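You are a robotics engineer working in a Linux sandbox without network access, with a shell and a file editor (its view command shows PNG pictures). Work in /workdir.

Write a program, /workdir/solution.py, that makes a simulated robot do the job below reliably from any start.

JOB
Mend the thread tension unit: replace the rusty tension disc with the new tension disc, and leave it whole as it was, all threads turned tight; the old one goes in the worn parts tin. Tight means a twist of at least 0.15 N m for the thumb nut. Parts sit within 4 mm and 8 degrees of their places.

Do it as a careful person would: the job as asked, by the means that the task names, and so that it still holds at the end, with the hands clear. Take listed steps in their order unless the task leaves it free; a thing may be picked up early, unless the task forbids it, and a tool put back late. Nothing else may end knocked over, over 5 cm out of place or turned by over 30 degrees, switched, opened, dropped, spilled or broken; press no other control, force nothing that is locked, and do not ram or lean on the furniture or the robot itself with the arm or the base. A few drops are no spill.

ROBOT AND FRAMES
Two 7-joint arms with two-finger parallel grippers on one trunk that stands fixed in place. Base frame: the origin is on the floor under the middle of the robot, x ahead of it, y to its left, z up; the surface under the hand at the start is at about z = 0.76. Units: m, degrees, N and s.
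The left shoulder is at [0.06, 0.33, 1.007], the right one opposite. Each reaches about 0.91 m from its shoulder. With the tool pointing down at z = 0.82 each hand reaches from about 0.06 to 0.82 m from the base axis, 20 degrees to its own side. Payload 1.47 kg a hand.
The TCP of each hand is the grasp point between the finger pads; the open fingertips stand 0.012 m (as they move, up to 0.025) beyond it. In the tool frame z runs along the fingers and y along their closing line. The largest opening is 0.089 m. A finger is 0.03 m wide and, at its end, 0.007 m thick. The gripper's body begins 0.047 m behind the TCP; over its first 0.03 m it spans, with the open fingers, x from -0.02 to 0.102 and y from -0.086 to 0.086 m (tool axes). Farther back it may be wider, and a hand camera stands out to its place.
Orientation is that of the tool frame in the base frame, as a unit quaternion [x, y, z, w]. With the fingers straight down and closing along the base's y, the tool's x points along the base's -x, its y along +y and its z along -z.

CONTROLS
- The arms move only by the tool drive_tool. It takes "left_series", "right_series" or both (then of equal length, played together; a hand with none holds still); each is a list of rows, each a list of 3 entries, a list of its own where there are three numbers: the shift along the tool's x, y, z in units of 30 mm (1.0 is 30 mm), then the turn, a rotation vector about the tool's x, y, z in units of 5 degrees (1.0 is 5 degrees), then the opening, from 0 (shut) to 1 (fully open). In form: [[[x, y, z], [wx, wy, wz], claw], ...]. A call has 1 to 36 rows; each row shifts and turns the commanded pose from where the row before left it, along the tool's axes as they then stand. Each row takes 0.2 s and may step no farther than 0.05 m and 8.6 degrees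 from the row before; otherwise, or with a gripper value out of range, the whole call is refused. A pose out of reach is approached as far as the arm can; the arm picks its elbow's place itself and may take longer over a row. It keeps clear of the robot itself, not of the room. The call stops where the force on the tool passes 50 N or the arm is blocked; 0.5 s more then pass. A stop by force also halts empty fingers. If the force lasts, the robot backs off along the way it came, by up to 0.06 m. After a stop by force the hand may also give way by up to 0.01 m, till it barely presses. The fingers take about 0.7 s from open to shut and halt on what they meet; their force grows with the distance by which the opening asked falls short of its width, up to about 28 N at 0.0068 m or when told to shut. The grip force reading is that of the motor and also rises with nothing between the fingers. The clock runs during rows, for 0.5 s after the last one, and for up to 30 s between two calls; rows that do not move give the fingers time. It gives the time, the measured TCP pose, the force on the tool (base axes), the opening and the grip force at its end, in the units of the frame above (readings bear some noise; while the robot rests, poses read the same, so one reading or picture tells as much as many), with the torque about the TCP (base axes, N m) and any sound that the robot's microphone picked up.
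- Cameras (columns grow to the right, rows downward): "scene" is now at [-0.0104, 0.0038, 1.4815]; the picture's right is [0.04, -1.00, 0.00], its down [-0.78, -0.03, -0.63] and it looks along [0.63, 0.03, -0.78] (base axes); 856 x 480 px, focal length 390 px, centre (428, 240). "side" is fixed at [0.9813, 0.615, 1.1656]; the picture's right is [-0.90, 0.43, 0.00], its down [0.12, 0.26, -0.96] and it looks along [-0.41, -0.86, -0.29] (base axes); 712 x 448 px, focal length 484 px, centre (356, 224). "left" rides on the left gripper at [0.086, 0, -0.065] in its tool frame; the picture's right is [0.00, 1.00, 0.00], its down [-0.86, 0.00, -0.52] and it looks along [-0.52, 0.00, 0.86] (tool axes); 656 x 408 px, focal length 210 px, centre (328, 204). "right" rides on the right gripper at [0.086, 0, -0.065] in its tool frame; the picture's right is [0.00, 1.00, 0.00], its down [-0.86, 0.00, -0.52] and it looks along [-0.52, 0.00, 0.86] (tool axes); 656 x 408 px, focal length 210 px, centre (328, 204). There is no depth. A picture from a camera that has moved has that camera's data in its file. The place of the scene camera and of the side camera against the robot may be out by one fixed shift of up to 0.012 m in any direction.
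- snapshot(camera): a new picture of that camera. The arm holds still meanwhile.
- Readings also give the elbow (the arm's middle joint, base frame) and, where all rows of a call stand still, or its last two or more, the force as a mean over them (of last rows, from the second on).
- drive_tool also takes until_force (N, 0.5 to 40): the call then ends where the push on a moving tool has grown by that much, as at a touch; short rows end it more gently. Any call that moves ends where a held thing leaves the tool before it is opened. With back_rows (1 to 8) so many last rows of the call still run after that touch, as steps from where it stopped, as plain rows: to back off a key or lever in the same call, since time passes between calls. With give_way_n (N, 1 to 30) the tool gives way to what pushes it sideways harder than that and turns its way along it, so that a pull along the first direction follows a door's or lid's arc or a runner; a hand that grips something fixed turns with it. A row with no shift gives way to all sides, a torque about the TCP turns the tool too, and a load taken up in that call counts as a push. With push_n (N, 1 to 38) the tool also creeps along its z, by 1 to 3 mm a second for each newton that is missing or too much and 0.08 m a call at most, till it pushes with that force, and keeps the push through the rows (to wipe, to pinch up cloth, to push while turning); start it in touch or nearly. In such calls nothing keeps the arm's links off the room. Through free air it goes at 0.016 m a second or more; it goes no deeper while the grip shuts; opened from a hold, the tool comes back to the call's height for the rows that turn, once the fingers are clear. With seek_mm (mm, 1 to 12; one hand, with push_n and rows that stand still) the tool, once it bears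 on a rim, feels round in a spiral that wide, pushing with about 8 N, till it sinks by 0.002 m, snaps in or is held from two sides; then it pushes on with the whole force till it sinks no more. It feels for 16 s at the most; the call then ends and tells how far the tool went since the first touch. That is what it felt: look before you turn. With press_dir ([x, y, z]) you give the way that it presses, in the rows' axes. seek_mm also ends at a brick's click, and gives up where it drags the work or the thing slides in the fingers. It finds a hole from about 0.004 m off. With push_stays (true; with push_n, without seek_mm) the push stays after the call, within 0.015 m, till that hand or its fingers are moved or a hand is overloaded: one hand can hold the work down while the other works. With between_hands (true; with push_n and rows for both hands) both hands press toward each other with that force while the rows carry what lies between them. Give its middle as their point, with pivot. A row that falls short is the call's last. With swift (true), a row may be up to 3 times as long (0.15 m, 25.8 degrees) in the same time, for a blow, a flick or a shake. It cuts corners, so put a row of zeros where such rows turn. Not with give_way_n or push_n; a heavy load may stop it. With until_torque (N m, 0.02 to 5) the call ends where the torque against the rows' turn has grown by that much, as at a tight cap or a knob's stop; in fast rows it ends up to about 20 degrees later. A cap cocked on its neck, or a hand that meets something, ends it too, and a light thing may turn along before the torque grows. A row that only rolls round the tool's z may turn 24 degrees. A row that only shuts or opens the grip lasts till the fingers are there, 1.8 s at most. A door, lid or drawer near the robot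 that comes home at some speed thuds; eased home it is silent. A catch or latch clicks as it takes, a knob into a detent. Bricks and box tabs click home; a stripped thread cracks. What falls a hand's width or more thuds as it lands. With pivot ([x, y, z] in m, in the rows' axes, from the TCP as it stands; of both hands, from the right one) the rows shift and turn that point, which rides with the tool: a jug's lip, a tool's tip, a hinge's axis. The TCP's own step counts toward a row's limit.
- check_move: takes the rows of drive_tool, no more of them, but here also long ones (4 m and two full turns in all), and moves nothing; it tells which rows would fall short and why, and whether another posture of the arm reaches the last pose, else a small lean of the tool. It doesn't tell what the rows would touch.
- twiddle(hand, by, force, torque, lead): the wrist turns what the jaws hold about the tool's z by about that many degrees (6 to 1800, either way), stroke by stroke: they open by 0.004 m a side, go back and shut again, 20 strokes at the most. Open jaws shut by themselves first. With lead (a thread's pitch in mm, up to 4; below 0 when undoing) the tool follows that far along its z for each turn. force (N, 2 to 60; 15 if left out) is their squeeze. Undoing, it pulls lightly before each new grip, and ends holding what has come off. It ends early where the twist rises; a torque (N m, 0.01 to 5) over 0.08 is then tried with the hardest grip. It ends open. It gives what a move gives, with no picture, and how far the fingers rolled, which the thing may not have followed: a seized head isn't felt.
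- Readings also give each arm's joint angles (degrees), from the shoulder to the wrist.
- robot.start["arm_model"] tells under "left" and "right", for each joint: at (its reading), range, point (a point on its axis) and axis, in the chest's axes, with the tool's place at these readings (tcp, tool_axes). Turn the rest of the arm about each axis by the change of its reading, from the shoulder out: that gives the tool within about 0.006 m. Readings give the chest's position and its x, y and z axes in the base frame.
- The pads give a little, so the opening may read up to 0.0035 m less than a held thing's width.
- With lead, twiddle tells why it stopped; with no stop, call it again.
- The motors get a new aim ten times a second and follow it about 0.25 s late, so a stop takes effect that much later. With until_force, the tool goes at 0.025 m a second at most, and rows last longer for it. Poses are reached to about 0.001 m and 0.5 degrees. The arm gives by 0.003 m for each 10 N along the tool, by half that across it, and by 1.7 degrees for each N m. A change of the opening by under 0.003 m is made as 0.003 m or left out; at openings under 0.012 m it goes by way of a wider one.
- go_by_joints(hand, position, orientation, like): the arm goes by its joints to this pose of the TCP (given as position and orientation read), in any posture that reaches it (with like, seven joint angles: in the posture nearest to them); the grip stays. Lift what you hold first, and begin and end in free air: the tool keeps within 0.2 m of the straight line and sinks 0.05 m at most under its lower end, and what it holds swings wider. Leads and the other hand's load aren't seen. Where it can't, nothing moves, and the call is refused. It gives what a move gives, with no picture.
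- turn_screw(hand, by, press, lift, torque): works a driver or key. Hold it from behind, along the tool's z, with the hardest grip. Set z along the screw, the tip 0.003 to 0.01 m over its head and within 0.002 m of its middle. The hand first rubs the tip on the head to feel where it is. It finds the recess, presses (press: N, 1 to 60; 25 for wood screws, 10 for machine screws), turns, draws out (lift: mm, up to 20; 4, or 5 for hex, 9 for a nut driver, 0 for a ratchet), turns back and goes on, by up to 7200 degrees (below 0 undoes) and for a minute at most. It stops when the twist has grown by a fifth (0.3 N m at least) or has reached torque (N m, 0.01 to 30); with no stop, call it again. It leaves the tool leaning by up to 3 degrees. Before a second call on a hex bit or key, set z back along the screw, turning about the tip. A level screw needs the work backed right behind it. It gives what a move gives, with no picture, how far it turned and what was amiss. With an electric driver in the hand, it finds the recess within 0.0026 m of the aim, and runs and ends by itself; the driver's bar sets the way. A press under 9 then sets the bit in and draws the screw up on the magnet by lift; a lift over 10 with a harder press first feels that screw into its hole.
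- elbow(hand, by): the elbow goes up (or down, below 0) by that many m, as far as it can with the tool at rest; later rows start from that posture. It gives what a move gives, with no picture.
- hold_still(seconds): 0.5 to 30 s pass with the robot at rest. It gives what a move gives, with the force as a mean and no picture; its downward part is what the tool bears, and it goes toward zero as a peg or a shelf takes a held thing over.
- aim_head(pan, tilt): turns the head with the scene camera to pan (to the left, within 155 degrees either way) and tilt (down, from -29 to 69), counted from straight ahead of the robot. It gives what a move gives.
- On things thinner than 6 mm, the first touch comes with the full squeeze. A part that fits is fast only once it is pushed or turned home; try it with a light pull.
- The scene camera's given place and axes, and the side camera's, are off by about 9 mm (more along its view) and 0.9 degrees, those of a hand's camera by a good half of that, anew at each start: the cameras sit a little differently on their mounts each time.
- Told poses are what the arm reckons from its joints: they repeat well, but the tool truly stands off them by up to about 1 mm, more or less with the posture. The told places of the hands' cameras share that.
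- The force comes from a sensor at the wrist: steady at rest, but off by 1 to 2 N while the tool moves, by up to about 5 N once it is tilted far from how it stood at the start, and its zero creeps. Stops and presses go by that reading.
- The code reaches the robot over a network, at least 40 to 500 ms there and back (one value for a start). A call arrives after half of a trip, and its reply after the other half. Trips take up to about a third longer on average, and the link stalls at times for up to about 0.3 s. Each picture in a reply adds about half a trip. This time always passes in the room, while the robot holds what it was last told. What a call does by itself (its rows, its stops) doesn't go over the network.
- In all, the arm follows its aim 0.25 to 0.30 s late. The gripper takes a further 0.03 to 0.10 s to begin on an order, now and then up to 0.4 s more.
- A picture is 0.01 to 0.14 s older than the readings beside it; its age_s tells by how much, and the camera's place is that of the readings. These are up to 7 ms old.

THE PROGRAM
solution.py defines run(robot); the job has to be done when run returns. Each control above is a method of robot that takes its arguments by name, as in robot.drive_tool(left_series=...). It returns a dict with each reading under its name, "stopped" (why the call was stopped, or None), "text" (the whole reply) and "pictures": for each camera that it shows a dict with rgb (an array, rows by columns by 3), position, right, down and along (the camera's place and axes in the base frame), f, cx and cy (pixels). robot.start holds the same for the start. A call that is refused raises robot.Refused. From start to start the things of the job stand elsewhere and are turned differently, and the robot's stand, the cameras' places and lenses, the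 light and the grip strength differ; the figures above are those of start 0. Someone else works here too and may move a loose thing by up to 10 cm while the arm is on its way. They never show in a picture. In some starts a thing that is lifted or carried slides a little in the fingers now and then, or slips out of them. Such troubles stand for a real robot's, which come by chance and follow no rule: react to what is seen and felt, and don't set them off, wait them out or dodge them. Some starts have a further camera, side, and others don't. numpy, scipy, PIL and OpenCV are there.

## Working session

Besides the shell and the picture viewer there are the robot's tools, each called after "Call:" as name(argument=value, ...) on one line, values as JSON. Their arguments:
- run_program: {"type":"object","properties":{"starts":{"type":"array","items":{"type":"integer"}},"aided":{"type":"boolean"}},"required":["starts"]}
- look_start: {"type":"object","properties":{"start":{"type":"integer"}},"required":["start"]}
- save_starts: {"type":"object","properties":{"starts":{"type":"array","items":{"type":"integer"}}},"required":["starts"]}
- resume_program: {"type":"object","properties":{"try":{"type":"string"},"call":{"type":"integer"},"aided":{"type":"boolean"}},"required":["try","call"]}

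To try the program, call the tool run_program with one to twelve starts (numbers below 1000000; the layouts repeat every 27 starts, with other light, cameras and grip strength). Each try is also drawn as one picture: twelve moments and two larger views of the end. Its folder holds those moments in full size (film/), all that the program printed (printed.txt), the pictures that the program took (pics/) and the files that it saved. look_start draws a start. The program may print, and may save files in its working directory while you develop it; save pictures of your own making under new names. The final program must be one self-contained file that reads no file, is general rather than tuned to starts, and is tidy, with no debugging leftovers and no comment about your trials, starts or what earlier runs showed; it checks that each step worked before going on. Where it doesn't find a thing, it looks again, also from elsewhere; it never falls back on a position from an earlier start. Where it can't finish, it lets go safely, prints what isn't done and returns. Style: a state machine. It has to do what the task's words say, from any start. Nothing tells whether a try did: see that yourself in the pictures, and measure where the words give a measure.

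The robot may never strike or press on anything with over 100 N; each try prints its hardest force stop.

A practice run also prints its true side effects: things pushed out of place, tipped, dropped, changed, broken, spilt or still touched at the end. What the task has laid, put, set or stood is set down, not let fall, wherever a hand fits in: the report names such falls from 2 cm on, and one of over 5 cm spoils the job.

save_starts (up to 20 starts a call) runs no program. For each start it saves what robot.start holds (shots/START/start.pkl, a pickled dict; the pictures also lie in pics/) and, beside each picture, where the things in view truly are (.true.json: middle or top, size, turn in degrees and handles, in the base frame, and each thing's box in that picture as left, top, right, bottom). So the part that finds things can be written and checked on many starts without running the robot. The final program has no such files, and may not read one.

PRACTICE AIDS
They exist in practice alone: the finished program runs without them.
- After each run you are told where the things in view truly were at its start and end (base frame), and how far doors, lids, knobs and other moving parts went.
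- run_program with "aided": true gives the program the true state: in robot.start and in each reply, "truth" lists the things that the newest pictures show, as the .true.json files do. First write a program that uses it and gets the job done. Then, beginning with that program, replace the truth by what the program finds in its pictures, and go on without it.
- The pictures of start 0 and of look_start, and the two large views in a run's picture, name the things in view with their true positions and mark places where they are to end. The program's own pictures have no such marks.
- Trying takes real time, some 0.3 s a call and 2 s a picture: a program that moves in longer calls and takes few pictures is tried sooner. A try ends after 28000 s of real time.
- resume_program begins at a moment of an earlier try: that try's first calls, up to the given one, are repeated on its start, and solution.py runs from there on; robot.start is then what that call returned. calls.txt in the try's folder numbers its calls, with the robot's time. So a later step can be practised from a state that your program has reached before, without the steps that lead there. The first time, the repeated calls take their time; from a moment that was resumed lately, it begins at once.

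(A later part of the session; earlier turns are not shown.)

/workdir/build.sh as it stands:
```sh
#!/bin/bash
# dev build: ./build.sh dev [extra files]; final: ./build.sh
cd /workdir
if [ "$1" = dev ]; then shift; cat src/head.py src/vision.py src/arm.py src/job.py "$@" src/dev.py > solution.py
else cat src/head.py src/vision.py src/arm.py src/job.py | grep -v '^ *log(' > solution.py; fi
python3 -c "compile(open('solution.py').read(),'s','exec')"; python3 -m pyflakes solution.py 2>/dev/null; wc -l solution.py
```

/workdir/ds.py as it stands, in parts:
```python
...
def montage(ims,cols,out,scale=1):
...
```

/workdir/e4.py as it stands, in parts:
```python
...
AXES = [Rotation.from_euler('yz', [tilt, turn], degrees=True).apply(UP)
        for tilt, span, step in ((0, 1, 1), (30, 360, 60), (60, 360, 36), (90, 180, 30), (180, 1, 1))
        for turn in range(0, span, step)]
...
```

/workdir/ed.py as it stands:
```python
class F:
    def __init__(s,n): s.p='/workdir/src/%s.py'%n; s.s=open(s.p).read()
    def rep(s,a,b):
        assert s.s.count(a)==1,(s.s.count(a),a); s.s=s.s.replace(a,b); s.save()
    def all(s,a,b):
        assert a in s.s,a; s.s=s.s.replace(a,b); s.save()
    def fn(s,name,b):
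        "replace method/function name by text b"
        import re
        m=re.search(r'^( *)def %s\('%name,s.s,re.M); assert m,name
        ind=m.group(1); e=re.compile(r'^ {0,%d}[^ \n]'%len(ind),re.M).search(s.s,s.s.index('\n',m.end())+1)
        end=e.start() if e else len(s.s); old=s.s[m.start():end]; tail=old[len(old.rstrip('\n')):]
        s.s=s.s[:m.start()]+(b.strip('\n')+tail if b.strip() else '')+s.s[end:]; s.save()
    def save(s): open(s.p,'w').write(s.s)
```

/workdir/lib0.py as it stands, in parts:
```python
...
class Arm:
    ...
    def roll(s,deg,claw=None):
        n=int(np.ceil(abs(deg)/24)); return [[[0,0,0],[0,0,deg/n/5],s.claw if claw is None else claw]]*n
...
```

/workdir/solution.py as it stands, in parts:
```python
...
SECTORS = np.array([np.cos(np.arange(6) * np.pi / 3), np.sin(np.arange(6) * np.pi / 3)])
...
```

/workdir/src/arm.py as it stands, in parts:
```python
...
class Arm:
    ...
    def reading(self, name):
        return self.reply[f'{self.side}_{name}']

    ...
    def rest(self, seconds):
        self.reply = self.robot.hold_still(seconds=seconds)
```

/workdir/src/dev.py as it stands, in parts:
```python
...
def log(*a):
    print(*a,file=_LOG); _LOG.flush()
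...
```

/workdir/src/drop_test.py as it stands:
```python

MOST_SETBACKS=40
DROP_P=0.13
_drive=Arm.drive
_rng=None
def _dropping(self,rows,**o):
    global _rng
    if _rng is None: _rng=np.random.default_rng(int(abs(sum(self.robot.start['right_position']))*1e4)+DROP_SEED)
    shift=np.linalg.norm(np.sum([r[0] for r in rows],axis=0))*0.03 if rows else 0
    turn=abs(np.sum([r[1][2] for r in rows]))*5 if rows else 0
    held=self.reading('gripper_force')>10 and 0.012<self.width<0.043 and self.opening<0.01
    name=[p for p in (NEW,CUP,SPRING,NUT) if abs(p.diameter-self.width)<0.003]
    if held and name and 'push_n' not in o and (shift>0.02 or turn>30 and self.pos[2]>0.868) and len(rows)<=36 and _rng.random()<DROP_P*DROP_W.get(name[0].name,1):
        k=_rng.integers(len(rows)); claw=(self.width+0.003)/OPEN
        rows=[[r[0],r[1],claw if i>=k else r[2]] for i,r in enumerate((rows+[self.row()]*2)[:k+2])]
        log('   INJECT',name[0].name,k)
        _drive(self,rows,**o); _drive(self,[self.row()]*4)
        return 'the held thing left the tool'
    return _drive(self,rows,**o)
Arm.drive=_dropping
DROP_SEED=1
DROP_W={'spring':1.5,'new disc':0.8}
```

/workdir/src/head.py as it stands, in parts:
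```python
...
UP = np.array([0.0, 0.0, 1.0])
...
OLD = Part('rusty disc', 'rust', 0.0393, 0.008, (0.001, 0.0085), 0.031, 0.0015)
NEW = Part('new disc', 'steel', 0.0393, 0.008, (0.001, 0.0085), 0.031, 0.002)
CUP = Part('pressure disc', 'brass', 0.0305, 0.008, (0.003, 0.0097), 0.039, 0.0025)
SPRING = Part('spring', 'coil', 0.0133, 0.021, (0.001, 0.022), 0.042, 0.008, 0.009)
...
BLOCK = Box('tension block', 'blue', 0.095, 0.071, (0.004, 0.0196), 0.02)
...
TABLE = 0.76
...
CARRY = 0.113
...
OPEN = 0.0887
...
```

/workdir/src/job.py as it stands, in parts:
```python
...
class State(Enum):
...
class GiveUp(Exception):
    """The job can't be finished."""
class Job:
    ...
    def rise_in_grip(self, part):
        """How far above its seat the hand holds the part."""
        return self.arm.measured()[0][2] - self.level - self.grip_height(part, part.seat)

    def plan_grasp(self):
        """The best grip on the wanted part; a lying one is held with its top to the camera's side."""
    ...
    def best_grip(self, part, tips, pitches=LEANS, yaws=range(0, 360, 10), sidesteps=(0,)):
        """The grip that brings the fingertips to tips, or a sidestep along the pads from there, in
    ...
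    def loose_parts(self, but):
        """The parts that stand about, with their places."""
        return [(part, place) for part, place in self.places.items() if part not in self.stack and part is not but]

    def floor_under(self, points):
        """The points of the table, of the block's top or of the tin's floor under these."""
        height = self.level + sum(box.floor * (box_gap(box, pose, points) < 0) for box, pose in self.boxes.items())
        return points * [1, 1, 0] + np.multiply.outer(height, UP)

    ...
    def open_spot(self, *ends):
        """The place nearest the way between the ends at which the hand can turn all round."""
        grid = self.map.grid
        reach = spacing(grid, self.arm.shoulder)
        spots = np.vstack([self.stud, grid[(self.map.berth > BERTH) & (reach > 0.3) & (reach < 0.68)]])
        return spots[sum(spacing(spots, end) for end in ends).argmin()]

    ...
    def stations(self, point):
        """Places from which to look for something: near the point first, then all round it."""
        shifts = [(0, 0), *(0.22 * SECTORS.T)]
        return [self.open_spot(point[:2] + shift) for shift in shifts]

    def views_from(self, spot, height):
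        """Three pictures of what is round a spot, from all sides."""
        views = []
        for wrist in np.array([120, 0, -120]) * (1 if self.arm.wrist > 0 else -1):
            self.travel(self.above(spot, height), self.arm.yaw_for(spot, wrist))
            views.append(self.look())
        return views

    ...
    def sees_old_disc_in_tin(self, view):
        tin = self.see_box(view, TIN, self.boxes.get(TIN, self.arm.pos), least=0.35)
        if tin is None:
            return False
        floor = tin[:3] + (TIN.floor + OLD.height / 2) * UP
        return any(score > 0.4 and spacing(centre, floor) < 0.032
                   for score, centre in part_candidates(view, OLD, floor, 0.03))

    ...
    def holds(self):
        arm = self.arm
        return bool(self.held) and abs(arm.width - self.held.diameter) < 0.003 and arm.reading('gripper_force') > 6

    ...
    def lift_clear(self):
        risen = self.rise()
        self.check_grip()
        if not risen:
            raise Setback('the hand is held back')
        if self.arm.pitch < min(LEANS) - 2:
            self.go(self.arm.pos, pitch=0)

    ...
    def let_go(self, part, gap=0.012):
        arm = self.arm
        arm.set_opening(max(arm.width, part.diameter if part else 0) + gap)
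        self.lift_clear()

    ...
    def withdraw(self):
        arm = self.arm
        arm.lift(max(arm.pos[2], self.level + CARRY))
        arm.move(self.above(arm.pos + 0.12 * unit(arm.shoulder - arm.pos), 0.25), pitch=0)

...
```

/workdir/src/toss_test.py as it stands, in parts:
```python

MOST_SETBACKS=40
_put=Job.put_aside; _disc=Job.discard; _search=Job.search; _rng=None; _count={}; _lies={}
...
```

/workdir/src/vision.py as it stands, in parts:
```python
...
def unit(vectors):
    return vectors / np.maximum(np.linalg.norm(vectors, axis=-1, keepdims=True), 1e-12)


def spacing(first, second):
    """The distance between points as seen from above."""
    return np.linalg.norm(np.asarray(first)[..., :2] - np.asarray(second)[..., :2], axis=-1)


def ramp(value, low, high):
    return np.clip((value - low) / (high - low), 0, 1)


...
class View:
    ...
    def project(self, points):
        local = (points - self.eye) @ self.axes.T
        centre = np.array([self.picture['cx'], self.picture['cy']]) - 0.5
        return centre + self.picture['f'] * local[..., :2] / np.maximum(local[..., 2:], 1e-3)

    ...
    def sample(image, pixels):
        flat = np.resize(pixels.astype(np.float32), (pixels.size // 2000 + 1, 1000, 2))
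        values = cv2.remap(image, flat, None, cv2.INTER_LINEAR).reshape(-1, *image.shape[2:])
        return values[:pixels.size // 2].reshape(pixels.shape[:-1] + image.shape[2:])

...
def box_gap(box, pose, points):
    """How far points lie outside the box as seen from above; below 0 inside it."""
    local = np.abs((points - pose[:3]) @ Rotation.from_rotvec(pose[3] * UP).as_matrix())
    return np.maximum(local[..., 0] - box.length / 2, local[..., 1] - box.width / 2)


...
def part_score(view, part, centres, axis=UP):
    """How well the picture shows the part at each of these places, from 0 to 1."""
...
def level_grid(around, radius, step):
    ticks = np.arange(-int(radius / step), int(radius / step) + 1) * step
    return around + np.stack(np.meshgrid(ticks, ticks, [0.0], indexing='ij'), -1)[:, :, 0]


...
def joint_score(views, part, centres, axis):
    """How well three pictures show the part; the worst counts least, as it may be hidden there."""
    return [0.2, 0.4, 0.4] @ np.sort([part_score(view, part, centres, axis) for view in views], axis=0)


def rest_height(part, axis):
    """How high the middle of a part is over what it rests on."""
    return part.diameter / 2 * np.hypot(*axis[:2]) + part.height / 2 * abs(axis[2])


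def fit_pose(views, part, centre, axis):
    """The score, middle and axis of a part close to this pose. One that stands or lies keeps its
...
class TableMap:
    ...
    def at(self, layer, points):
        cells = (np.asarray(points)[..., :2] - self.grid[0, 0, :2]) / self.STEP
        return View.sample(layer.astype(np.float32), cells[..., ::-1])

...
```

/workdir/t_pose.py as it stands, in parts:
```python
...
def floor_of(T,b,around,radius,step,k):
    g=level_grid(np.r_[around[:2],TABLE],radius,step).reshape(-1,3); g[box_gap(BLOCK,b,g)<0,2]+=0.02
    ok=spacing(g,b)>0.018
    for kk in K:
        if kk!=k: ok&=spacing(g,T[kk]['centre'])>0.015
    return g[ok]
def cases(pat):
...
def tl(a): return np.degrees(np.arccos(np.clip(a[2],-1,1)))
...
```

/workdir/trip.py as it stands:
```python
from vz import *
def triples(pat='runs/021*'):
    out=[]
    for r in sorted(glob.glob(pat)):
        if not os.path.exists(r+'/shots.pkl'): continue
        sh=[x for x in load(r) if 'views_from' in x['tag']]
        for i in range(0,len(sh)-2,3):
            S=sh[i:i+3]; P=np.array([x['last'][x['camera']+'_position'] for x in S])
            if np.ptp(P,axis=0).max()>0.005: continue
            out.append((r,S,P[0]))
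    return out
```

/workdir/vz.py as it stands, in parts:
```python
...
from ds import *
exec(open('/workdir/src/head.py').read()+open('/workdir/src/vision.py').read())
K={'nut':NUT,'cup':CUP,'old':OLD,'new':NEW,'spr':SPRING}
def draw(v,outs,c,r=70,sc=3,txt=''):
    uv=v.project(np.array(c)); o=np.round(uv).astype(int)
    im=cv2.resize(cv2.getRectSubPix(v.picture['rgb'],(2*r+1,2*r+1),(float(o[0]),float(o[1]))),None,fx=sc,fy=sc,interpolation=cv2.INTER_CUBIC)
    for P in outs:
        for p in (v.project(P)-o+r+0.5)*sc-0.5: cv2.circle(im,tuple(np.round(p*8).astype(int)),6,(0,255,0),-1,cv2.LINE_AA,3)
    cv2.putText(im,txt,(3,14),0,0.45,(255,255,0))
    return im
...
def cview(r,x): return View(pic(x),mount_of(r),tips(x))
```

```bash
cd /workdir && time python3 t_pose.py 'runs/021*' | sort -k3,4
```

```text
start10 176 cup T0 gap20 d20 0:0.72>0.72 30:0.61>0.55(25) 60:0.56>0.51(62) 90:0.45>0.40 180:0.60>0.71
start10 204 cup T0 gap61 d1 0:0.89>0.88 30:0.69>0.80(16) 60:0.60>0.52(70) 90:0.56>0.52 180:0.79>0.88
start10 255 cup T0 gap61 d68 0:0.90>0.87 30:0.69>0.74(17) 60:0.60>0.59(71) 90:0.57>0.54 180:0.77>0.86
start4 162 cup T0 gap19 d8 0:0.74>0.70 30:0.63>0.62(22) 60:0.55>0.50(63) 90:0.54>0.54 180:0.65>0.71
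start6 230 cup T0 gap110 d63 0:0.85>0.87 30:0.68>0.61(33) 60:0.54>0.59(75) 90:0.55>0.53 180:0.83>0.85
start6 258 cup T0 gap66 d0 0:0.86>0.86 30:0.70>0.78(17) 60:0.62>0.59(61) 90:0.56>0.51 180:0.83>0.87
start6 283 cup T0 gap67 d31 0:0.71>0.67 30:0.68>0.66(24) 60:0.53>0.49(60) 90:0.51>0.53 180:0.61>0.65
start4 72 new T0 gap80 d65 0:0.87>0.85 30:0.63>0.56(26) 60:0.52>0.52(64) 90:0.57>0.58 180:0.85>0.83
start6 230 new T0 gap109 d56 0:0.85>0.85 30:0.57>0.66(27) 60:0.53>0.51(61) 90:0.52>0.55 180:0.86>0.85
start0 94 nut T0 gap61 d2 0:0.82>0.81 30:0.70>0.74(9) 60:0.67>0.55(65) 90:0.56>0.55 180:0.59>0.58
start1 70 nut T0 gap13 d0 0:0.59>0.48 30:0.56>0.47(28) 60:0.50>0.48(33) 90:0.50>0.50 180:0.51>0.43
start4 72 nut T0 gap17 d26 0:0.73>0.72 30:0.64>0.61(25) 60:0.54>0.59(38) 90:0.55>0.52 180:0.57>0.73
start6 138 nut T0 gap60 d0 0:0.81>0.80 30:0.70>0.73(16) 60:0.66>0.61(55) 90:0.56>0.54 180:0.58>0.81
start6 170 nut T0 gap60 d55 0:0.81>0.80 30:0.70>0.70(27) 60:0.63>0.60(58) 90:0.59>0.55 180:0.59>0.81
start6 68 nut T0 gap22 d1 0:0.84>0.83 30:0.72>0.76(17) 60:0.66>0.58(59) 90:0.59>0.58 180:0.60>0.60
start8 125 nut T0 gap72 d15 0:0.85>0.85 30:0.76>0.74(23) 60:0.68>0.68(52) 90:0.58>0.56 180:0.66>0.85
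start8 68 nut T0 gap17 d2 0:0.65>0.65 30:0.60>0.57(29) 60:0.57>0.56(50) 90:0.53>0.47 180:0.51>0.65
start8 94 nut T0 gap72 d0 0:0.86>0.85 30:0.76>0.77(26) 60:0.70>0.76(32) 90:0.58>0.57 180:0.65>0.69
start0 68 nut T34 gap12 d2 0:0.59>0.61 30:0.61>0.56(28) 60:0.55>0.49(61) 90:0.46>0.46 180:0.54>0.53
start10 117 nut T90 gap14 d66 0:0.38>0.37 30:0.41>0.33(32) 60:0.47>0.42(74) 90:0.40>0.36 180:0.41>0.39
start10 204 nut T90 gap14 d69 0:0.37>0.36 30:0.40>0.35(31) 60:0.45>0.39(73) 90:0.42>0.41 180:0.40>0.35
start10 76 nut T90 gap14 d1 0:0.53>0.55 30:0.60>0.55(29) 60:0.50>0.47(63) 90:0.53>0.54 180:0.47>0.46
start6 113 nut T90 gap78 d2 0:0.72>0.74 30:0.77>0.71(29) 60:0.70>0.62(67) 90:0.66>0.70 180:0.53>0.66
start6 94 nut T90 gap78 d2 0:0.72>0.71 30:0.75>0.72(47) 60:0.71>0.74(48) 90:0.65>0.72 180:0.57>0.55
start6 335 old T0 gap72 d1 0:0.91>0.91 30:0.56>0.77(24) 60:0.54>0.45(61) 90:0.41>0.39 180:0.92>0.92
start6 283 old T13 gap39 d1 0:0.66>0.72 30:0.57>0.64(15) 60:0.50>0.46(61) 90:0.48>0.47 180:0.58>0.72
start10 229 old T180 gap46 d1 0:0.86>0.86 30:0.58>0.69(24) 60:0.51>0.45(66) 90:0.41>0.41 180:0.82>0.86
start10 255 old T180 gap123 d1 0:0.90>0.90 30:0.58>0.61(27) 60:0.52>0.48(61) 90:0.41>0.38 180:0.87>0.90
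start6 309 old T90 gap71 d1 0:0.33>0.30 30:0.41>0.41(30) 60:0.53>0.49(61) 90:0.56>0.80 180:0.32>0.30
start10 142 spr T0 gap69 d1 0:0.85>0.85 30:0.62>0.52(23) 60:0.61>0.55(55) 90:0.55>0.55 180:0.83>0.85
start0 152 spr T180 gap59 d1 0:0.79>0.78 30:0.59>0.54(21) 60:0.56>0.50(49) 90:0.53>0.50 180:0.77>0.77
start6 195 spr T180 gap72 d6 0:0.77>0.75 30:0.59>0.59(27) 60:0.60>0.50(43) 90:0.58>0.56 180:0.75>0.75
start6 230 spr T180 gap72 d53 0:0.76>0.77 30:0.65>0.59(26) 60:0.56>0.49(66) 90:0.60>0.56 180:0.78>0.79
start0 126 spr T90 gap61 d1 0:0.46>0.44 30:0.58>0.49(28) 60:0.69>0.61(68) 90:0.72>0.79 180:0.48>0.47
start10 117 spr T90 gap54 d1 0:0.47>0.39 30:0.58>0.46(28) 60:0.62>0.56(54) 90:0.64>0.69 180:0.54>0.49
start4 117 spr T90 gap20 d72 0:0.40>0.39 30:0.46>0.38(22) 60:0.55>0.48(47) 90:0.58>0.53 180:0.42>0.40
start6 170 spr T90 gap30 d1 0:0.51>0.46 30:0.55>0.52(27) 60:0.70>0.70(58) 90:0.73>0.79 180:0.49>0.46
real	0m59.153s
user	0m58.948s
sys	0m0.127s
```

```bash
cd /workdir && python3 - <<'E'
from ed import F
v=F('vision')
v.rep("[0.003, 0.003, 1e-4, 1e-9, 1e-9, 0.3]","[0.003, 0.003, 1e-6, 1e-9, 1e-9, 0.3]")
v.fn('part_outline','''
def part_outline(part, centres, axis, eye):
    """Points and tangents on the silhouette of a round part, as seen from the eye."""
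    centres = np.asarray(centres)[..., None, :]
    rise = (eye - centres) @ axis
    toward = eye - centres - rise[..., None] * axis
    slant = np.linalg.norm(toward, axis=-1) / np.maximum(np.abs(rise), 1e-6)
    toward = unit(toward)
    aside = np.cross(axis, toward)
    angle = np.linspace(0, 2 * np.pi, 36, endpoint=False) + np.pi / 36
    sides = int((part.rim[1] - part.rim[0]) / 0.0025)
    level = np.concatenate([-np.sign(np.cos(angle)), np.tile(np.linspace(-1, 1, sides + 2)[1:-1], 2)])
    level = np.sign(rise) * level
    angle = np.concatenate([angle, np.repeat([np.pi / 2, -np.pi / 2], sides)])
    ahead, across = part.diameter / 2 * np.cos(angle), part.diameter / 2 * np.sin(angle)
    height = (sum(part.rim) + level * (part.rim[1] - part.rim[0])) / 2
    if part.hub:
        depth = np.sqrt(np.maximum(part.hub ** 2 / 4 - across ** 2, 0))
        stands_out = (level == -1) & (depth > 0) & (depth + part.rim[0] * slant > np.abs(ahead))
        ahead, height = np.where(stands_out, np.sign(ahead) * depth, ahead), height * ~stands_out
    ahead, across = ahead[..., None], across[:, None]
    points = centres + ahead * toward + across * aside + (height[..., None] - part.height / 2) * axis
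    tangents = unit(ahead * aside - across * toward)
    tangents[..., 36:, :] = axis
    return points, tangents
''')
h=F('head')
h.rep('''    squeeze: float = 0.0
''','''    squeeze: float = 0.0
    hub: float = 0.0
''')
h.rep('''its underside in the unit, clearance that of the fingertips above its underside in a grip, and
    squeeze the opening asked of the fingers to hold it."""''','''its underside in the unit, clearance that of the fingertips above its underside in a grip,
    squeeze the opening asked of the fingers to hold it, and hub its diameter below the rim."""''')
h.rep("0.063, 0.0025)\nBLOCK","0.063, 0.0025, hub=0.017)\nBLOCK")
E
cat > t_nut.py <<'E'
from t_pose import *
import dataclasses
ims=[]
for r,S,T,k,part,c,vs,b,P in cases('runs/021*'):
    if k!='nut' or spacing(c,P)>0.03: continue
    fl=floor_of(T,b,c,0.008,0.001,k); res={}
    for axis in AXES:
        cs=fl+rest_height(part,axis)*UP; sc=joint_score(vs,part,cs,axis); t=int(round(tl(axis)))
        if sc.max()>res.get(t,(0,))[0]: res[t]=(sc.max(),cs[sc.argmax()],axis)
    out=[]; F_={}
    for t,(s,cc,a) in res.items():
        f=F_[t]=fit_pose(vs,part,cc,a); out.append('%d:%.2f>%.2f%s'%(t,s,f[0],'(%d)'%tl(f[2]) if t in(30,60) else ''))
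    print(r[9:],S[0]['n'],k,'T%d gap%d d%d'%(T[k]['tilt'],1000*box_gap(BLOCK,b,c),1000*spacing(c,P)),' '.join(out),flush=True)
    if T[k]['tilt'] or len(ims)<9:
        f=F_[{34:30}.get(T[k]['tilt'],T[k]['tilt'])]
        for v in vs: ims.append(draw(v,[part_outline(part,f[1],f[2],v.eye)[0]],c,25,5,'t%d'%T[k]['tilt']))
montage(ims,6,'/tmp/a.png')
E
python3 t_nut.py
```

```text
start0 68 nut T34 gap12 d2 0:0.59>0.58 30:0.63>0.56(29) 60:0.55>0.57(19) 90:0.52>0.52 180:0.54>0.53
start0 94 nut T0 gap61 d2 0:0.82>0.82 30:0.73>0.75(11) 60:0.66>0.74(31) 90:0.66>0.66 180:0.59>0.58
start1 70 nut T0 gap13 d0 0:0.59>0.48 30:0.60>0.50(26) 60:0.54>0.49(31) 90:0.54>0.53 180:0.51>0.40
start10 76 nut T90 gap14 d1 0:0.53>0.53 30:0.59>0.53(28) 60:0.57>0.57(48) 90:0.59>0.59 180:0.47>0.45
start4 72 nut T0 gap17 d26 0:0.73>0.72 30:0.63>0.66(25) 60:0.55>0.66(27) 90:0.57>0.59 180:0.57>0.53
start6 68 nut T0 gap22 d1 0:0.84>0.83 30:0.72>0.76(9) 60:0.66>0.74(31) 90:0.68>0.69 180:0.60>0.58
start6 94 nut T90 gap78 d2 0:0.72>0.72 30:0.74>0.62(27) 60:0.76>0.75(58) 90:0.78>0.80 180:0.57>0.51
start6 113 nut T90 gap78 d2 0:0.72>0.71 30:0.75>0.69(27) 60:0.76>0.74(53) 90:0.75>0.73 180:0.53>0.49
start6 138 nut T0 gap60 d0 0:0.81>0.80 30:0.68>0.74(9) 60:0.65>0.72(32) 90:0.66>0.66 180:0.58>0.55
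start8 68 nut T0 gap17 d2 0:0.65>0.65 30:0.59>0.59(27) 60:0.60>0.59(32) 90:0.56>0.50 180:0.51>0.51
start8 94 nut T0 gap72 d0 0:0.86>0.85 30:0.77>0.78(26) 60:0.71>0.76(28) 90:0.71>0.72 180:0.65>0.61
start8 125 nut T0 gap72 d15 0:0.85>0.85 30:0.76>0.74(22) 60:0.69>0.78(27) 90:0.69>0.69 180:0.66>0.67
```

View /tmp/a.png

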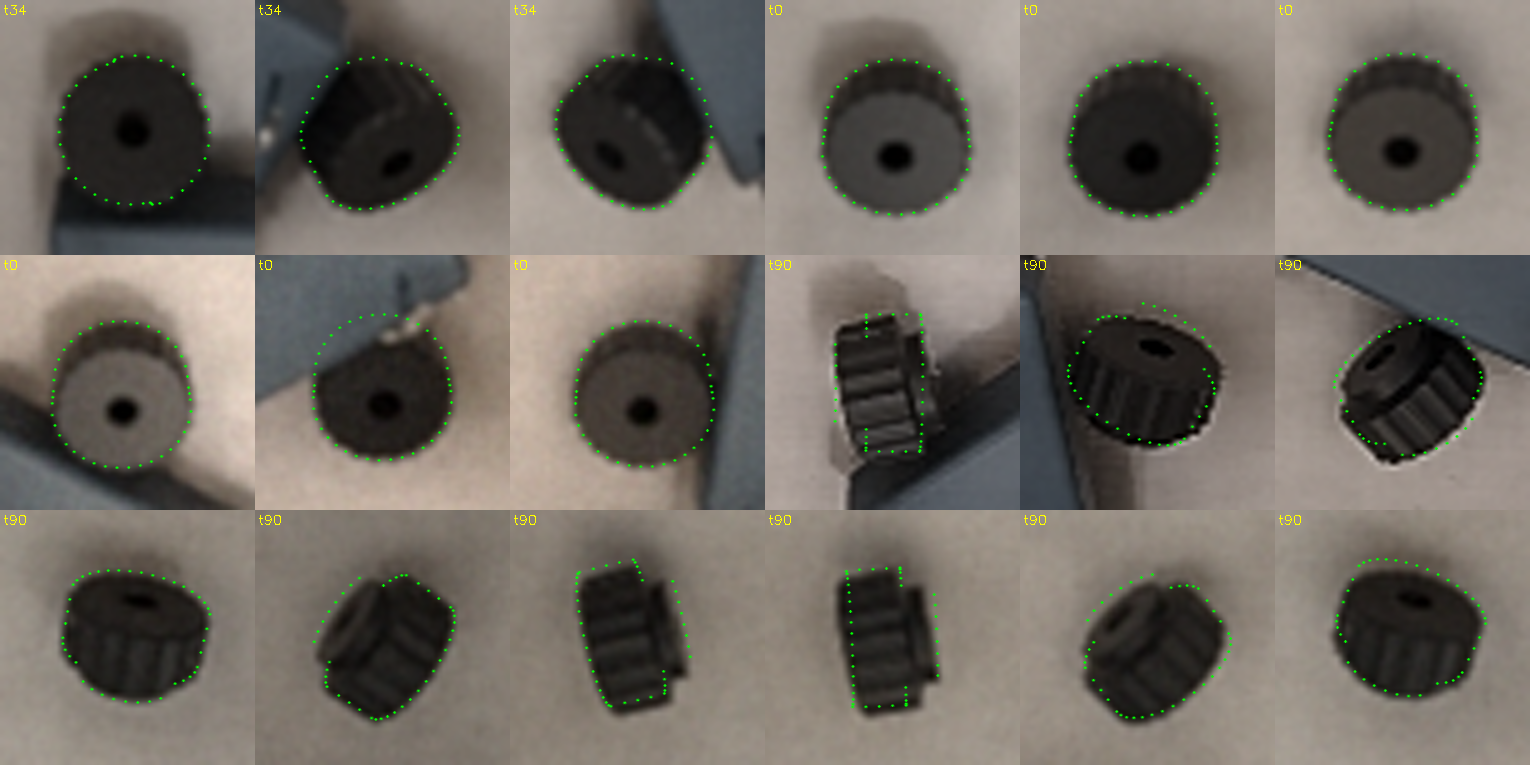

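```bash
cd /workdir && python3 - <<'E'
from ed import F
v=F('vision')
v.fn('joint_score','''
def top_evidence(view, part, centres, axis):
    """From -1 to 1: whether the picture shows the dark ring on the part's top face, where it should."""
    if not part.ring:
        return 0.0
    radius, height = part.ring
    first = unit(np.cross(axis, [0.3, 0.5, 0.8]))
    spokes = SECTORS.T @ [first, np.cross(axis, first)]
    spokes = np.vstack([spokes, unit(spokes + np.roll(spokes, 1, axis=0))])
    middle = np.asarray(centres) + (height - part.height / 2) * axis
    ring, face = (view.sample(view.shade, view.project(middle[..., None, :] + each * spokes))
                  for each in (radius, 0.007))
    darker = np.percentile(face, 30, axis=-1) - np.percentile(ring, 20, axis=-1)
    return (2 * ramp(darker, 0.05, 0.3) - 1) * ramp(unit(view.eye - middle) @ axis, 0.2, 0.5)


def joint_score(views, part, centres, axis):
    """How well three pictures show the part; the worst counts least, as it may be hidden there."""
    scores = [part_score(view, part, centres, axis) * (1 + 0.15 * top_evidence(view, part, centres, axis))
              for view in views]
    return [0.2, 0.4, 0.4] @ np.sort(scores, axis=0)
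''')
h=F('head')
h.rep('''    hub: float = 0.0
''','''    hub: float = 0.0
    ring: tuple = ()
''')
h.rep("hub=0.017)","hub=0.017, ring=(0.001, 0.015))")
h.rep("0.039, 0.0025)","0.039, 0.0025, ring=(0.0132, 0.0065))")
h.rep('''squeeze the opening asked of the fingers to hold it, and hub its diameter below the rim."""''','''squeeze the opening asked of the fingers to hold it, hub its diameter below the rim, and ring
    the radius and height of a dark ring that tells its top from its underside."""''')
E
sed -i "s/if k!='nut' or spacing(c,P)>0.03/if k not in('nut','cup') or spacing(c,P)>0.035/; s/'(%d)'%tl(f\[2\]) if t in(30,60) else ''))/'(%d)'%tl(f[2]) if t in(30,60) else '')+(str(np.round([top_evidence(v,part,f[1],f[2]) for v in vs],1)) if t==T[k]['tilt'] else ''))/" t_nut.py; python3 t_nut.py
```

```text
start0 68 nut T34 gap12 d2 0:0.52>0.51 30:0.72>0.64(29) 60:0.55>0.65(29) 90:0.49>0.48 180:0.54>0.53
start0 94 nut T0 gap61 d2 0:0.94>0.94[1. 1. 1.] 30:0.84>0.86(11) 60:0.60>0.85(31) 90:0.65>0.65 180:0.59>0.58
start1 70 nut T0 gap13 d0 0:0.68>0.55[1. 1. 1.] 30:0.69>0.58(26) 60:0.50>0.54(33) 90:0.52>0.47 180:0.51>0.40
start10 76 nut T90 gap14 d1 0:0.54>0.51 30:0.60>0.54(28) 60:0.58>0.45(61) 90:0.59>0.61[-0.   0.7 -0. ] 180:0.47>0.45
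start10 176 cup T0 gap20 d20 0:0.83>0.82[1. 1. 1.] 30:0.69>0.67(21) 60:0.60>0.55(62) 90:0.48>0.38 180:0.60>0.60
start10 204 cup T0 gap61 d1 0:1.02>1.00[1. 1. 1.] 30:0.77>0.91(19) 60:0.66>0.56(70) 90:0.58>0.58 180:0.79>0.81
start4 72 nut T0 gap17 d26 0:0.84>0.83[1. 1. 1.] 30:0.68>0.75(25) 60:0.54>0.72(34) 90:0.55>0.53 180:0.57>0.53
start4 162 cup T0 gap19 d8 0:0.84>0.80[1. 1. 1.] 30:0.72>0.67(22) 60:0.60>0.54(64) 90:0.57>0.56 180:0.65>0.60
start6 68 nut T0 gap22 d1 0:0.97>0.96[1. 1. 1.] 30:0.82>0.88(9) 60:0.60>0.85(31) 90:0.67>0.68 180:0.60>0.58
start6 94 nut T90 gap78 d2 0:0.64>0.60 30:0.70>0.61(25) 60:0.75>0.77(58) 90:0.81>0.83[ 0.8 -0.  -0. ] 180:0.57>0.51
start6 113 nut T90 gap78 d2 0:0.69>0.69 30:0.75>0.67(26) 60:0.76>0.74(53) 90:0.78>0.76[-0.  -0.   0.7] 180:0.53>0.49
start6 138 nut T0 gap60 d0 0:0.94>0.92[1. 1. 1.] 30:0.79>0.85(9) 60:0.60>0.82(32) 90:0.66>0.65 180:0.58>0.55
start6 258 cup T0 gap66 d0 0:0.98>0.97[1. 1. 1.] 30:0.76>0.80(27) 60:0.66>0.55(69) 90:0.59>0.52 180:0.83>0.79
start6 283 cup T0 gap67 d31 0:0.81>0.76[1. 1. 1.] 30:0.78>0.76(24) 60:0.55>0.46(62) 90:0.56>0.56 180:0.61>0.58
start8 68 nut T0 gap17 d2 0:0.75>0.74[1. 1. 1.] 30:0.68>0.68(27) 60:0.55>0.68(32) 90:0.55>0.52 180:0.51>0.51
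start8 94 nut T0 gap72 d0 0:0.99>0.98[1. 1. 1.] 30:0.89>0.90(26) 60:0.68>0.91(29) 90:0.70>0.70 180:0.65>0.61
start8 125 nut T0 gap72 d15 0:0.98>0.98[1. 1. 1.] 30:0.86>0.88(28) 60:0.63>0.90(27) 90:0.68>0.68 180:0.66>0.67
```

```bash
cd /workdir && python3 - <<'E'
from ed import F
v=F('vision')
v.rep('''
AXES = [Rotation.from_euler('yz', [tilt, turn], degrees=True).apply(UP).round(9)
        for tilt, step in ((0, 360), (30, 60), (60, 36), (90, 30), (180, 360)) for turn in range(0, 360, step)]''','')
v.fn('fit_pose','')
v.fn('right_side_up','')
v.fn('locate_part','''
def locate_part(views, part, floor, step):
    """The score, middle and axis of a part that stands, lies or leans on one of the floor's points.

    The axes that are tried lie step degrees apart; a leaning part has to show it clearly.
    """
    size = int(0.5 * part.diameter * views[0].picture['f'] / (views[0].eye[2] - TABLE)) | 1
    colours = [cv2.blur(view.colour(part.colour), (size, size)) for view in views]
    axes = [UP, -UP] if part.ring else [UP]
    axes += [Rotation.from_euler('yz', angles, degrees=True).apply(UP).round(9)
             for angles in product(range(90, 15, -step), range(0, 360, step))]
    best = (0.0, None, None)
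    for axis in axes if len(floor) else []:
        centres = floor + rest_height(part, axis) * UP
        match = np.median([view.sample(colour, view.project(centres))
                           for view, colour in zip(views, colours)], axis=0)
        centres = centres[match > max(0.35, np.sort(match)[-2000:][0] - 1e-6)]
        if len(centres):
            scores = joint_score(views, part, centres, axis) * (0.92 if 0 < axis[2] < 1 else 1)
            best = max(best, (scores.max(), centres[scores.argmax()], axis), key=lambda each: each[0])
    return best
''')
E
grep -n "^$" src/vision.py | head -0; python3 - <<'E'
import re
s=open('/workdir/src/vision.py').read()
s=re.sub(r'\n{4,}','\n\n\n',s); open('/workdir/src/vision.py','w').write(s)
E
cat > t_loc2.py <<'E'
from t_pose import *
for r,S,P in triples(sys.argv[1]):
    close=P[2]<0.9
    if close!=(sys.argv[2]=='close'): continue
    T=S[-1]['truth']; vs=[cview(r,x) for x in S]; b=np.r_[T['blk']['centre'][:2],TABLE,np.radians(T['blk']['yaw'])]
    for k,part in K.items():
        c=np.array(T[k]['centre']); loose=spacing(c,b)>0.02 and c[2]>0.7
        if close and not(loose and spacing(c,P)<0.04): continue
        if not close and not loose and k!='spr': continue
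        fl=floor_of(T,b,c if close else P,*((0.02,0.001) if close else (0.2,0.002)),k)
        t=time.time(); s,p,a=locate_part(vs,part,fl,18 if close else 30); t=time.time()-t
        inr=loose and spacing(c,P)<0.2
        print(r[9:],S[0]['n'],k,'%.1fs %.2f'%(t,s),'' if p is None else 'tilt %d'%tl(a),'TRUE t%d gap%d d%d'%(T[k]['tilt'],1000*box_gap(BLOCK,b,c),1000*spacing(c,P)) if inr else 'FALSE','' if p is None else ((p-(c if inr else b[:3]))*1000).round().astype(int),flush=True)
E
(python3 t_loc2.py 'runs/021*' rough > /tmp/rough.txt &) ; python3 t_loc2.py 'runs/021*' close | sort -k3,3 -k8,8
```

```text
start10 176 cup 5.0s 0.83 tilt 0 TRUE t0 gap20 d20 [-1  1  0]
start10 204 cup 5.6s 1.02 tilt 0 TRUE t0 gap61 d1 [ 0 -1  0]
start4 162 cup 6.1s 0.84 tilt 0 TRUE t0 gap19 d8 [ 0 -3  0]
start6 258 cup 4.8s 0.98 tilt 0 TRUE t0 gap66 d0 [-1  0  0]
start6 283 cup 4.6s 0.81 tilt 0 TRUE t0 gap67 d31 [-1  2  0]
start0 68 nut 7.2s 0.67 tilt 18 TRUE t34 gap12 d2 [-1  0  0]
start0 94 nut 5.4s 0.94 tilt 0 TRUE t0 gap61 d2 [-1  1  0]
start1 70 nut 7.0s 0.68 tilt 0 TRUE t0 gap13 d0 [-1 -1  0]
start10 76 nut 7.3s 0.59 tilt 90 TRUE t90 gap14 d1 [-1  0 -1]
start4 72 nut 7.6s 0.84 tilt 0 TRUE t0 gap17 d26 [-1 -2  0]
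start6 113 nut 4.7s 0.81 tilt 90 TRUE t90 gap78 d2 [ 0  1 -1]
start6 138 nut 4.8s 0.94 tilt 0 TRUE t0 gap60 d0 [0 0 0]
start6 68 nut 5.9s 0.97 tilt 0 TRUE t0 gap22 d1 [ 0 -1  0]
start6 94 nut 5.0s 0.82 tilt 90 TRUE t90 gap78 d2 [ 0  1 -1]
start8 125 nut 5.0s 0.98 tilt 0 TRUE t0 gap72 d15 [1 0 0]
start8 68 nut 6.5s 0.75 tilt 0 TRUE t0 gap17 d2 [1 2 0]
start8 94 nut 4.9s 0.99 tilt 0 TRUE t0 gap72 d0 [2 0 0]
start10 229 old 6.4s 0.86 tilt 0 TRUE t180 gap46 d1 [0 0 0]
start10 255 old 6.7s 0.90 tilt 0 TRUE t180 gap123 d1 [0 0 0]
start6 283 old 6.3s 0.66 tilt 0 TRUE t13 gap39 d1 [-1  1 -4]
start6 309 old 3.1s 0.79 tilt 90 TRUE t90 gap71 d1 [-1  0  0]
start6 335 old 5.9s 0.91 tilt 0 TRUE t0 gap72 d1 [0 0 0]
start0 126 spr 4.3s 0.72 tilt 90 TRUE t90 gap61 d1 [0 0 0]
start0 152 spr 3.6s 0.79 tilt 0 TRUE t180 gap59 d1 [-1  1  0]
start10 117 spr 5.3s 0.69 tilt 90 TRUE t90 gap54 d1 [0 1 0]
start10 142 spr 4.3s 0.85 tilt 0 TRUE t0 gap69 d1 [0 0 0]
start6 170 spr 4.1s 0.77 tilt 90 TRUE t90 gap30 d1 [1 1 0]
start6 195 spr 3.5s 0.77 tilt 0 TRUE t180 gap72 d6 [-1  1  0]
```

```bash
sleep 200; cd /workdir; sort -k3,3 -k5,5 /tmp/rough.txt
```

```text
start10 170 cup 0.8s 0.87 tilt 0 TRUE t0 gap20 d41 [-2  1  0]
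start10 198 cup 0.8s 1.08 tilt 0 TRUE t0 gap61 d16 [0 0 0]
start0 201 new 4.3s 0.33 tilt 90 FALSE [-289   -4   20]
start0 195 new 4.5s 0.34 tilt 90 FALSE [-185  190   20]
start0 207 new 4.8s 0.36 tilt 90 FALSE [-323 -110   20]
start1 88 new 4.5s 0.41 tilt 90 FALSE [-216  137   20]
start0 213 new 4.7s 0.46 tilt 90 FALSE [ 145 -398   20]
start1 94 new 4.3s 0.48 tilt 90 TRUE t0 gap132 d183 [-19   5  16]
start0 88 new 5.1s 0.52 tilt 0 TRUE t0 gap54 d191 [-1  1  0]
start0 177 new 5.2s 0.53 tilt 0 FALSE [96 20  4]
start0 120 new 5.1s 0.57 tilt 0 TRUE t0 gap54 d185 [-3 -1  0]
start1 106 new 4.8s 0.68 tilt 0 TRUE t0 gap132 d186 [2 0 0]
start10 70 new 4.8s 0.69 tilt 0 TRUE t0 gap79 d168 [-1 -1  0]
start10 136 new 4.7s 0.70 tilt 0 FALSE [103  49   4]
start1 82 new 4.6s 0.73 tilt 0 TRUE t0 gap132 d183 [0 2 0]
start0 62 new 5.3s 0.79 tilt 0 TRUE t0 gap53 d136 [-1  1  0]
start1 100 new 4.9s 0.81 tilt 0 TRUE t0 gap132 d119 [0 0 0]
start0 146 new 5.4s 0.84 tilt 0 TRUE t0 gap54 d148 [-1  2  0]
start0 189 new 4.5s 0.84 tilt 0 TRUE t0 gap54 d192 [-2 -2  0]
start1 64 new 4.7s 0.85 tilt 0 TRUE t0 gap132 d99 [1 1 0]
start1 76 new 4.9s 0.85 tilt 0 TRUE t0 gap132 d127 [1 1 0]
start0 183 new 5.2s 0.87 tilt 0 TRUE t0 gap54 d95 [0 0 0]
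start10 111 new 4.9s 0.88 tilt 0 TRUE t0 gap79 d90 [-1 -2  0]
start10 198 new 5.1s 0.88 tilt 0 TRUE t0 gap79 d156 [-1 -1  0]
start10 170 new 4.9s 0.89 tilt 0 TRUE t0 gap79 d147 [-1  0  0]
start0 207 nut 4.9s 0.24 tilt 90 FALSE [-377 -298   12]
start0 195 nut 4.8s 0.25 tilt 180 FALSE [-187  200    7]
start1 94 nut 4.9s 0.26 tilt 90 FALSE [-296   32   12]
start1 106 nut 4.6s 0.28 tilt 90 FALSE [ 177 -147   12]
start0 201 nut 4.9s 0.29 tilt 90 FALSE [-197  134   12]
start1 88 nut 4.9s 0.29 tilt 180 FALSE [-224  155    7]
start1 100 nut 4.9s 0.41 tilt 90 FALSE [-35 -59  12]
start10 198 nut 5.5s 0.45 tilt 90 TRUE t90 gap14 d74 [ 0 -1 -1]
start10 136 nut 4.7s 0.49 tilt 90 TRUE t90 gap14 d75 [-1 -6 -1]
start10 111 nut 5.7s 0.56 tilt 90 TRUE t90 gap14 d64 [ 2  0 -1]
start10 70 nut 5.2s 0.56 tilt 90 TRUE t90 gap14 d40 [-2 -1 -1]
start10 170 nut 5.3s 0.62 tilt 90 TRUE t90 gap14 d153 [ 0 -2 -1]
start0 62 nut 2.7s 0.64 tilt 29 TRUE t34 gap12 d16 [-2  0  2]
start1 76 nut 5.6s 0.64 tilt 0 TRUE t0 gap13 d84 [-1 -1  0]
start1 64 nut 3.2s 0.71 tilt 0 TRUE t0 gap13 d20 [-1 -1  0]
start0 189 nut 5.0s 0.73 tilt 0 TRUE t0 gap61 d189 [-2 -1  0]
start1 82 nut 5.3s 0.76 tilt 0 TRUE t0 gap13 d63 [2 0 0]
start0 213 nut 3.1s 0.82 tilt 0 TRUE t0 gap61 d140 [0 0 0]
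start0 120 nut 5.9s 0.95 tilt 0 TRUE t0 gap61 d103 [-1  0  0]
start0 146 nut 6.0s 0.98 tilt 0 TRUE t0 gap61 d80 [-1  1  0]
start0 177 nut 5.8s 0.98 tilt 0 TRUE t0 gap61 d85 [-1  2  0]
start0 183 nut 6.5s 0.99 tilt 0 TRUE t0 gap61 d109 [0 1 0]
start0 88 nut 3.9s 1.00 tilt 0 TRUE t0 gap61 d11 [-1  0  0]
start0 195 spr 5.7s 0.35 tilt 0 FALSE [-343  122   10]
start0 207 spr 5.4s 0.36 tilt 90 FALSE [ -41 -112    7]
start0 201 spr 5.5s 0.37 tilt 90 FALSE [-193  150    7]
start1 106 spr 5.7s 0.39 tilt 90 FALSE [-105 -165    7]
start1 82 spr 5.4s 0.39 tilt 29 FALSE [ -95 -129   12]
start0 88 spr 6.5s 0.41 tilt 59 FALSE [84 10 11]
start1 64 spr 5.8s 0.42 tilt 0 FALSE [-104 -134   10]
start1 76 spr 5.8s 0.43 tilt 90 FALSE [-12 -56   7]
start1 100 spr 4.5s 0.44 tilt 90 FALSE [-105 -165    7]
start0 62 spr 6.5s 0.47 tilt 59 FALSE [86 10 11]
start1 88 spr 5.3s 0.47 tilt 59 FALSE [ 16 127  11]
start1 94 spr 5.1s 0.48 tilt 90 FALSE [-120 -144    7]
start10 170 spr 5.7s 0.48 tilt 29 FALSE [ -12 -119   12]
start10 70 spr 5.5s 0.50 tilt 59 FALSE [90 36 11]
start0 189 spr 5.5s 0.55 tilt 29 FALSE [  45 -125   12]
start10 111 spr 5.6s 0.71 tilt 90 TRUE t90 gap54 d42 [-1  0  0]
start0 146 spr 6.5s 0.79 tilt 0 TRUE t180 gap59 d9 [-2  1  0]
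start0 213 spr 4.5s 0.79 tilt 0 TRUE t180 gap59 d115 [-1  1  0]
start0 183 spr 6.0s 0.80 tilt 0 TRUE t180 gap59 d63 [-1  0  0]
start0 120 spr 6.5s 0.81 tilt 90 TRUE t90 gap61 d27 [0 2 0]
start10 136 spr 5.5s 0.82 tilt 0 TRUE t0 gap69 d1 [-1  1  0]
start10 198 spr 6.1s 0.82 tilt 0 TRUE t0 gap69 d98 [0 0 0]
start0 177 spr 6.6s 0.90 tilt 0 TRUE t180 gap59 d162 [-2  1  0]
```

```bash
cd /workdir && python3 - <<'E'
from ed import F
j=F('job')
j.fn('work','''
    def work(self):
        state = State.SURVEY
        for _ in range(MOST_STEPS):
            try:
                state = getattr(self, state.name.lower())()
            except (Setback, self.robot.Refused) as setback:
                print(f'{state.name}: {setback}')
                state = State.RECOVER
            if state is State.DONE:
                return
        raise GiveUp('too many steps have failed')
''')
j.rep('''        self.lift_clear()
        if abs(self.arm.reading('joint angles')[0]) > 165:''','''        self.wanted = None
        self.lift_clear()
        if abs(self.arm.reading('joint angles')[0]) > 165:''')
j.fn('search','''
    def search(self):
        """Looks for the wanted part from several places, and makes out how it stands or lies."""
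        part = self.wanted
        self.arm.opening = OPEN
        ruled_out = []
        for station in self.stations(self.places.pop(part, self.stud)):
            views = self.views_from(station, 0.19)
            if part is OLD and any(self.sees_old_disc_in_tin(view) for view in views):
                self.discarded = True
                return State.CHOOSE
            for _ in range(3):
                score, rough, _ = locate_part(views, part, self.floor(station, 0.2, 0.002, ruled_out), 30)
                log('   rough', part.name, score, rough)
                if score < 0.45:
                    break
                close = self.views_from(self.open_spot(rough), CARRY)
                score, centre, axis = locate_part(close, part, self.floor(rough, 0.02, 0.001), 18)
                log('   close', part.name, score, centre, axis)
                if score > 0.55:
                    self.places[part], self.axis = centre, axis
                    self.grip = self.plan_grasp()
                    can_stay = axis[2] == 1 and spacing(centre, self.stud) > 0.08 and part is not self.due
                    return State.CHOOSE if can_stay else State.GRASP
                ruled_out.append(rough)
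        if part is not OLD:
            raise GiveUp(f'the {part.name} is nowhere to be seen')
        print('Not done: the rusty disc is lost, and was not seen in the tin.')
        self.discarded = True
        return State.CHOOSE
''')
j.fn('floor','''
    def floor(self, around, radius, step, ruled_out=()):
        """A grid of the points round a place on which the wanted part may rest."""
        grid = level_grid(around, radius, step).reshape(-1, 3)
        free = (self.map.at(self.map.margin, grid) > 0) & (spacing(grid, self.stud) > 0.018)
        for place in ruled_out:
            free &= spacing(grid, place) > 0.015
        for other, place in self.loose_parts(self.wanted):
            free &= spacing(grid, place) > other.diameter / 2
        return self.floor_under(grid[free])
''')
j.fn('recover','''
    def recover(self):
        """Gets the hand clear, and goes after a part that may have left its place."""
        arm = self.arm
        if self.map is None:
            self.withdraw()
            return State.SURVEY
        arm.rest(0.5)
        if self.holds() and self.rise():
            return State.CHOOSE
        off_stud = spacing(arm.pos, self.stud)
        stuck = self.holds() and off_stud < 0.015
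        part, self.held = self.held or self.wanted, None
        if stuck:
            self.stack.append(part)
            self.top_rise = self.rise_in_grip(part)
        elif not part and off_stud < 0.015 and self.stack:
            part = self.stack.pop()
        self.let_go(part)
        if stuck or not part:
            return State.CHOOSE
        self.wanted, self.places[part] = part, arm.pos
        return State.PROBE if off_stud < 0.08 else State.SEARCH
''')
j.rep("return self.best_grip(part, tips, [16])","return self.best_grip(part, tips, [16, 8, 0, -8])")
F('head').rep("MOST_SETBACKS = 15","MOST_STEPS = 120")
E
sed -i 's/MOST_SETBACKS=40/MOST_STEPS=300/' src/toss_test.py src/drop_test.py; ./build.sh dev; cat summ.py
```

```text
1463 solution.py
import json,pickle,glob,os
import numpy as np
def things(s):
    th={}
    for c in ['scene','left','right','side']:
        p=f'shots/{s}/pics/000_{c}.true.json'
        if os.path.exists(p):
            for t in json.load(open(p))['things']:
                if 'centre' in t: th.setdefault(t['name'],t)
    return th
if __name__=='__main__':
  names=set()
  for s in range(40):
    st=pickle.load(open(f'shots/{s}/start.pkl','rb'))
    th=things(s); names|=set(th)
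    g=lambda n:(tuple(th[n]['centre'][:2]),th[n].get('yaw')) if n in th else None
    print(s,len(st['pictures']),'blk',g('tension block'),'new',g('new tension disc'),'tin',g('worn parts tin'),'tray',g('scrap tray'), th['tension block']['size'], th['tension block']['foot_top_z'],th.get('thumb nut',{}).get('foot_top_z'))
  print(names)
```

```bash
cd /workdir && python3 - <<'E'
from ed import F
j=F('job')
j.rep('''        self.stack.append(part)
        self.top_rise = rise if rise > 0.002 else 0.0
''','''        self.stack.append(part)
        self.wanted, self.top_rise = None, rise if rise > 0.002 else 0.0
''')
E
./build.sh dev
```

```text
1463 solution.py
```

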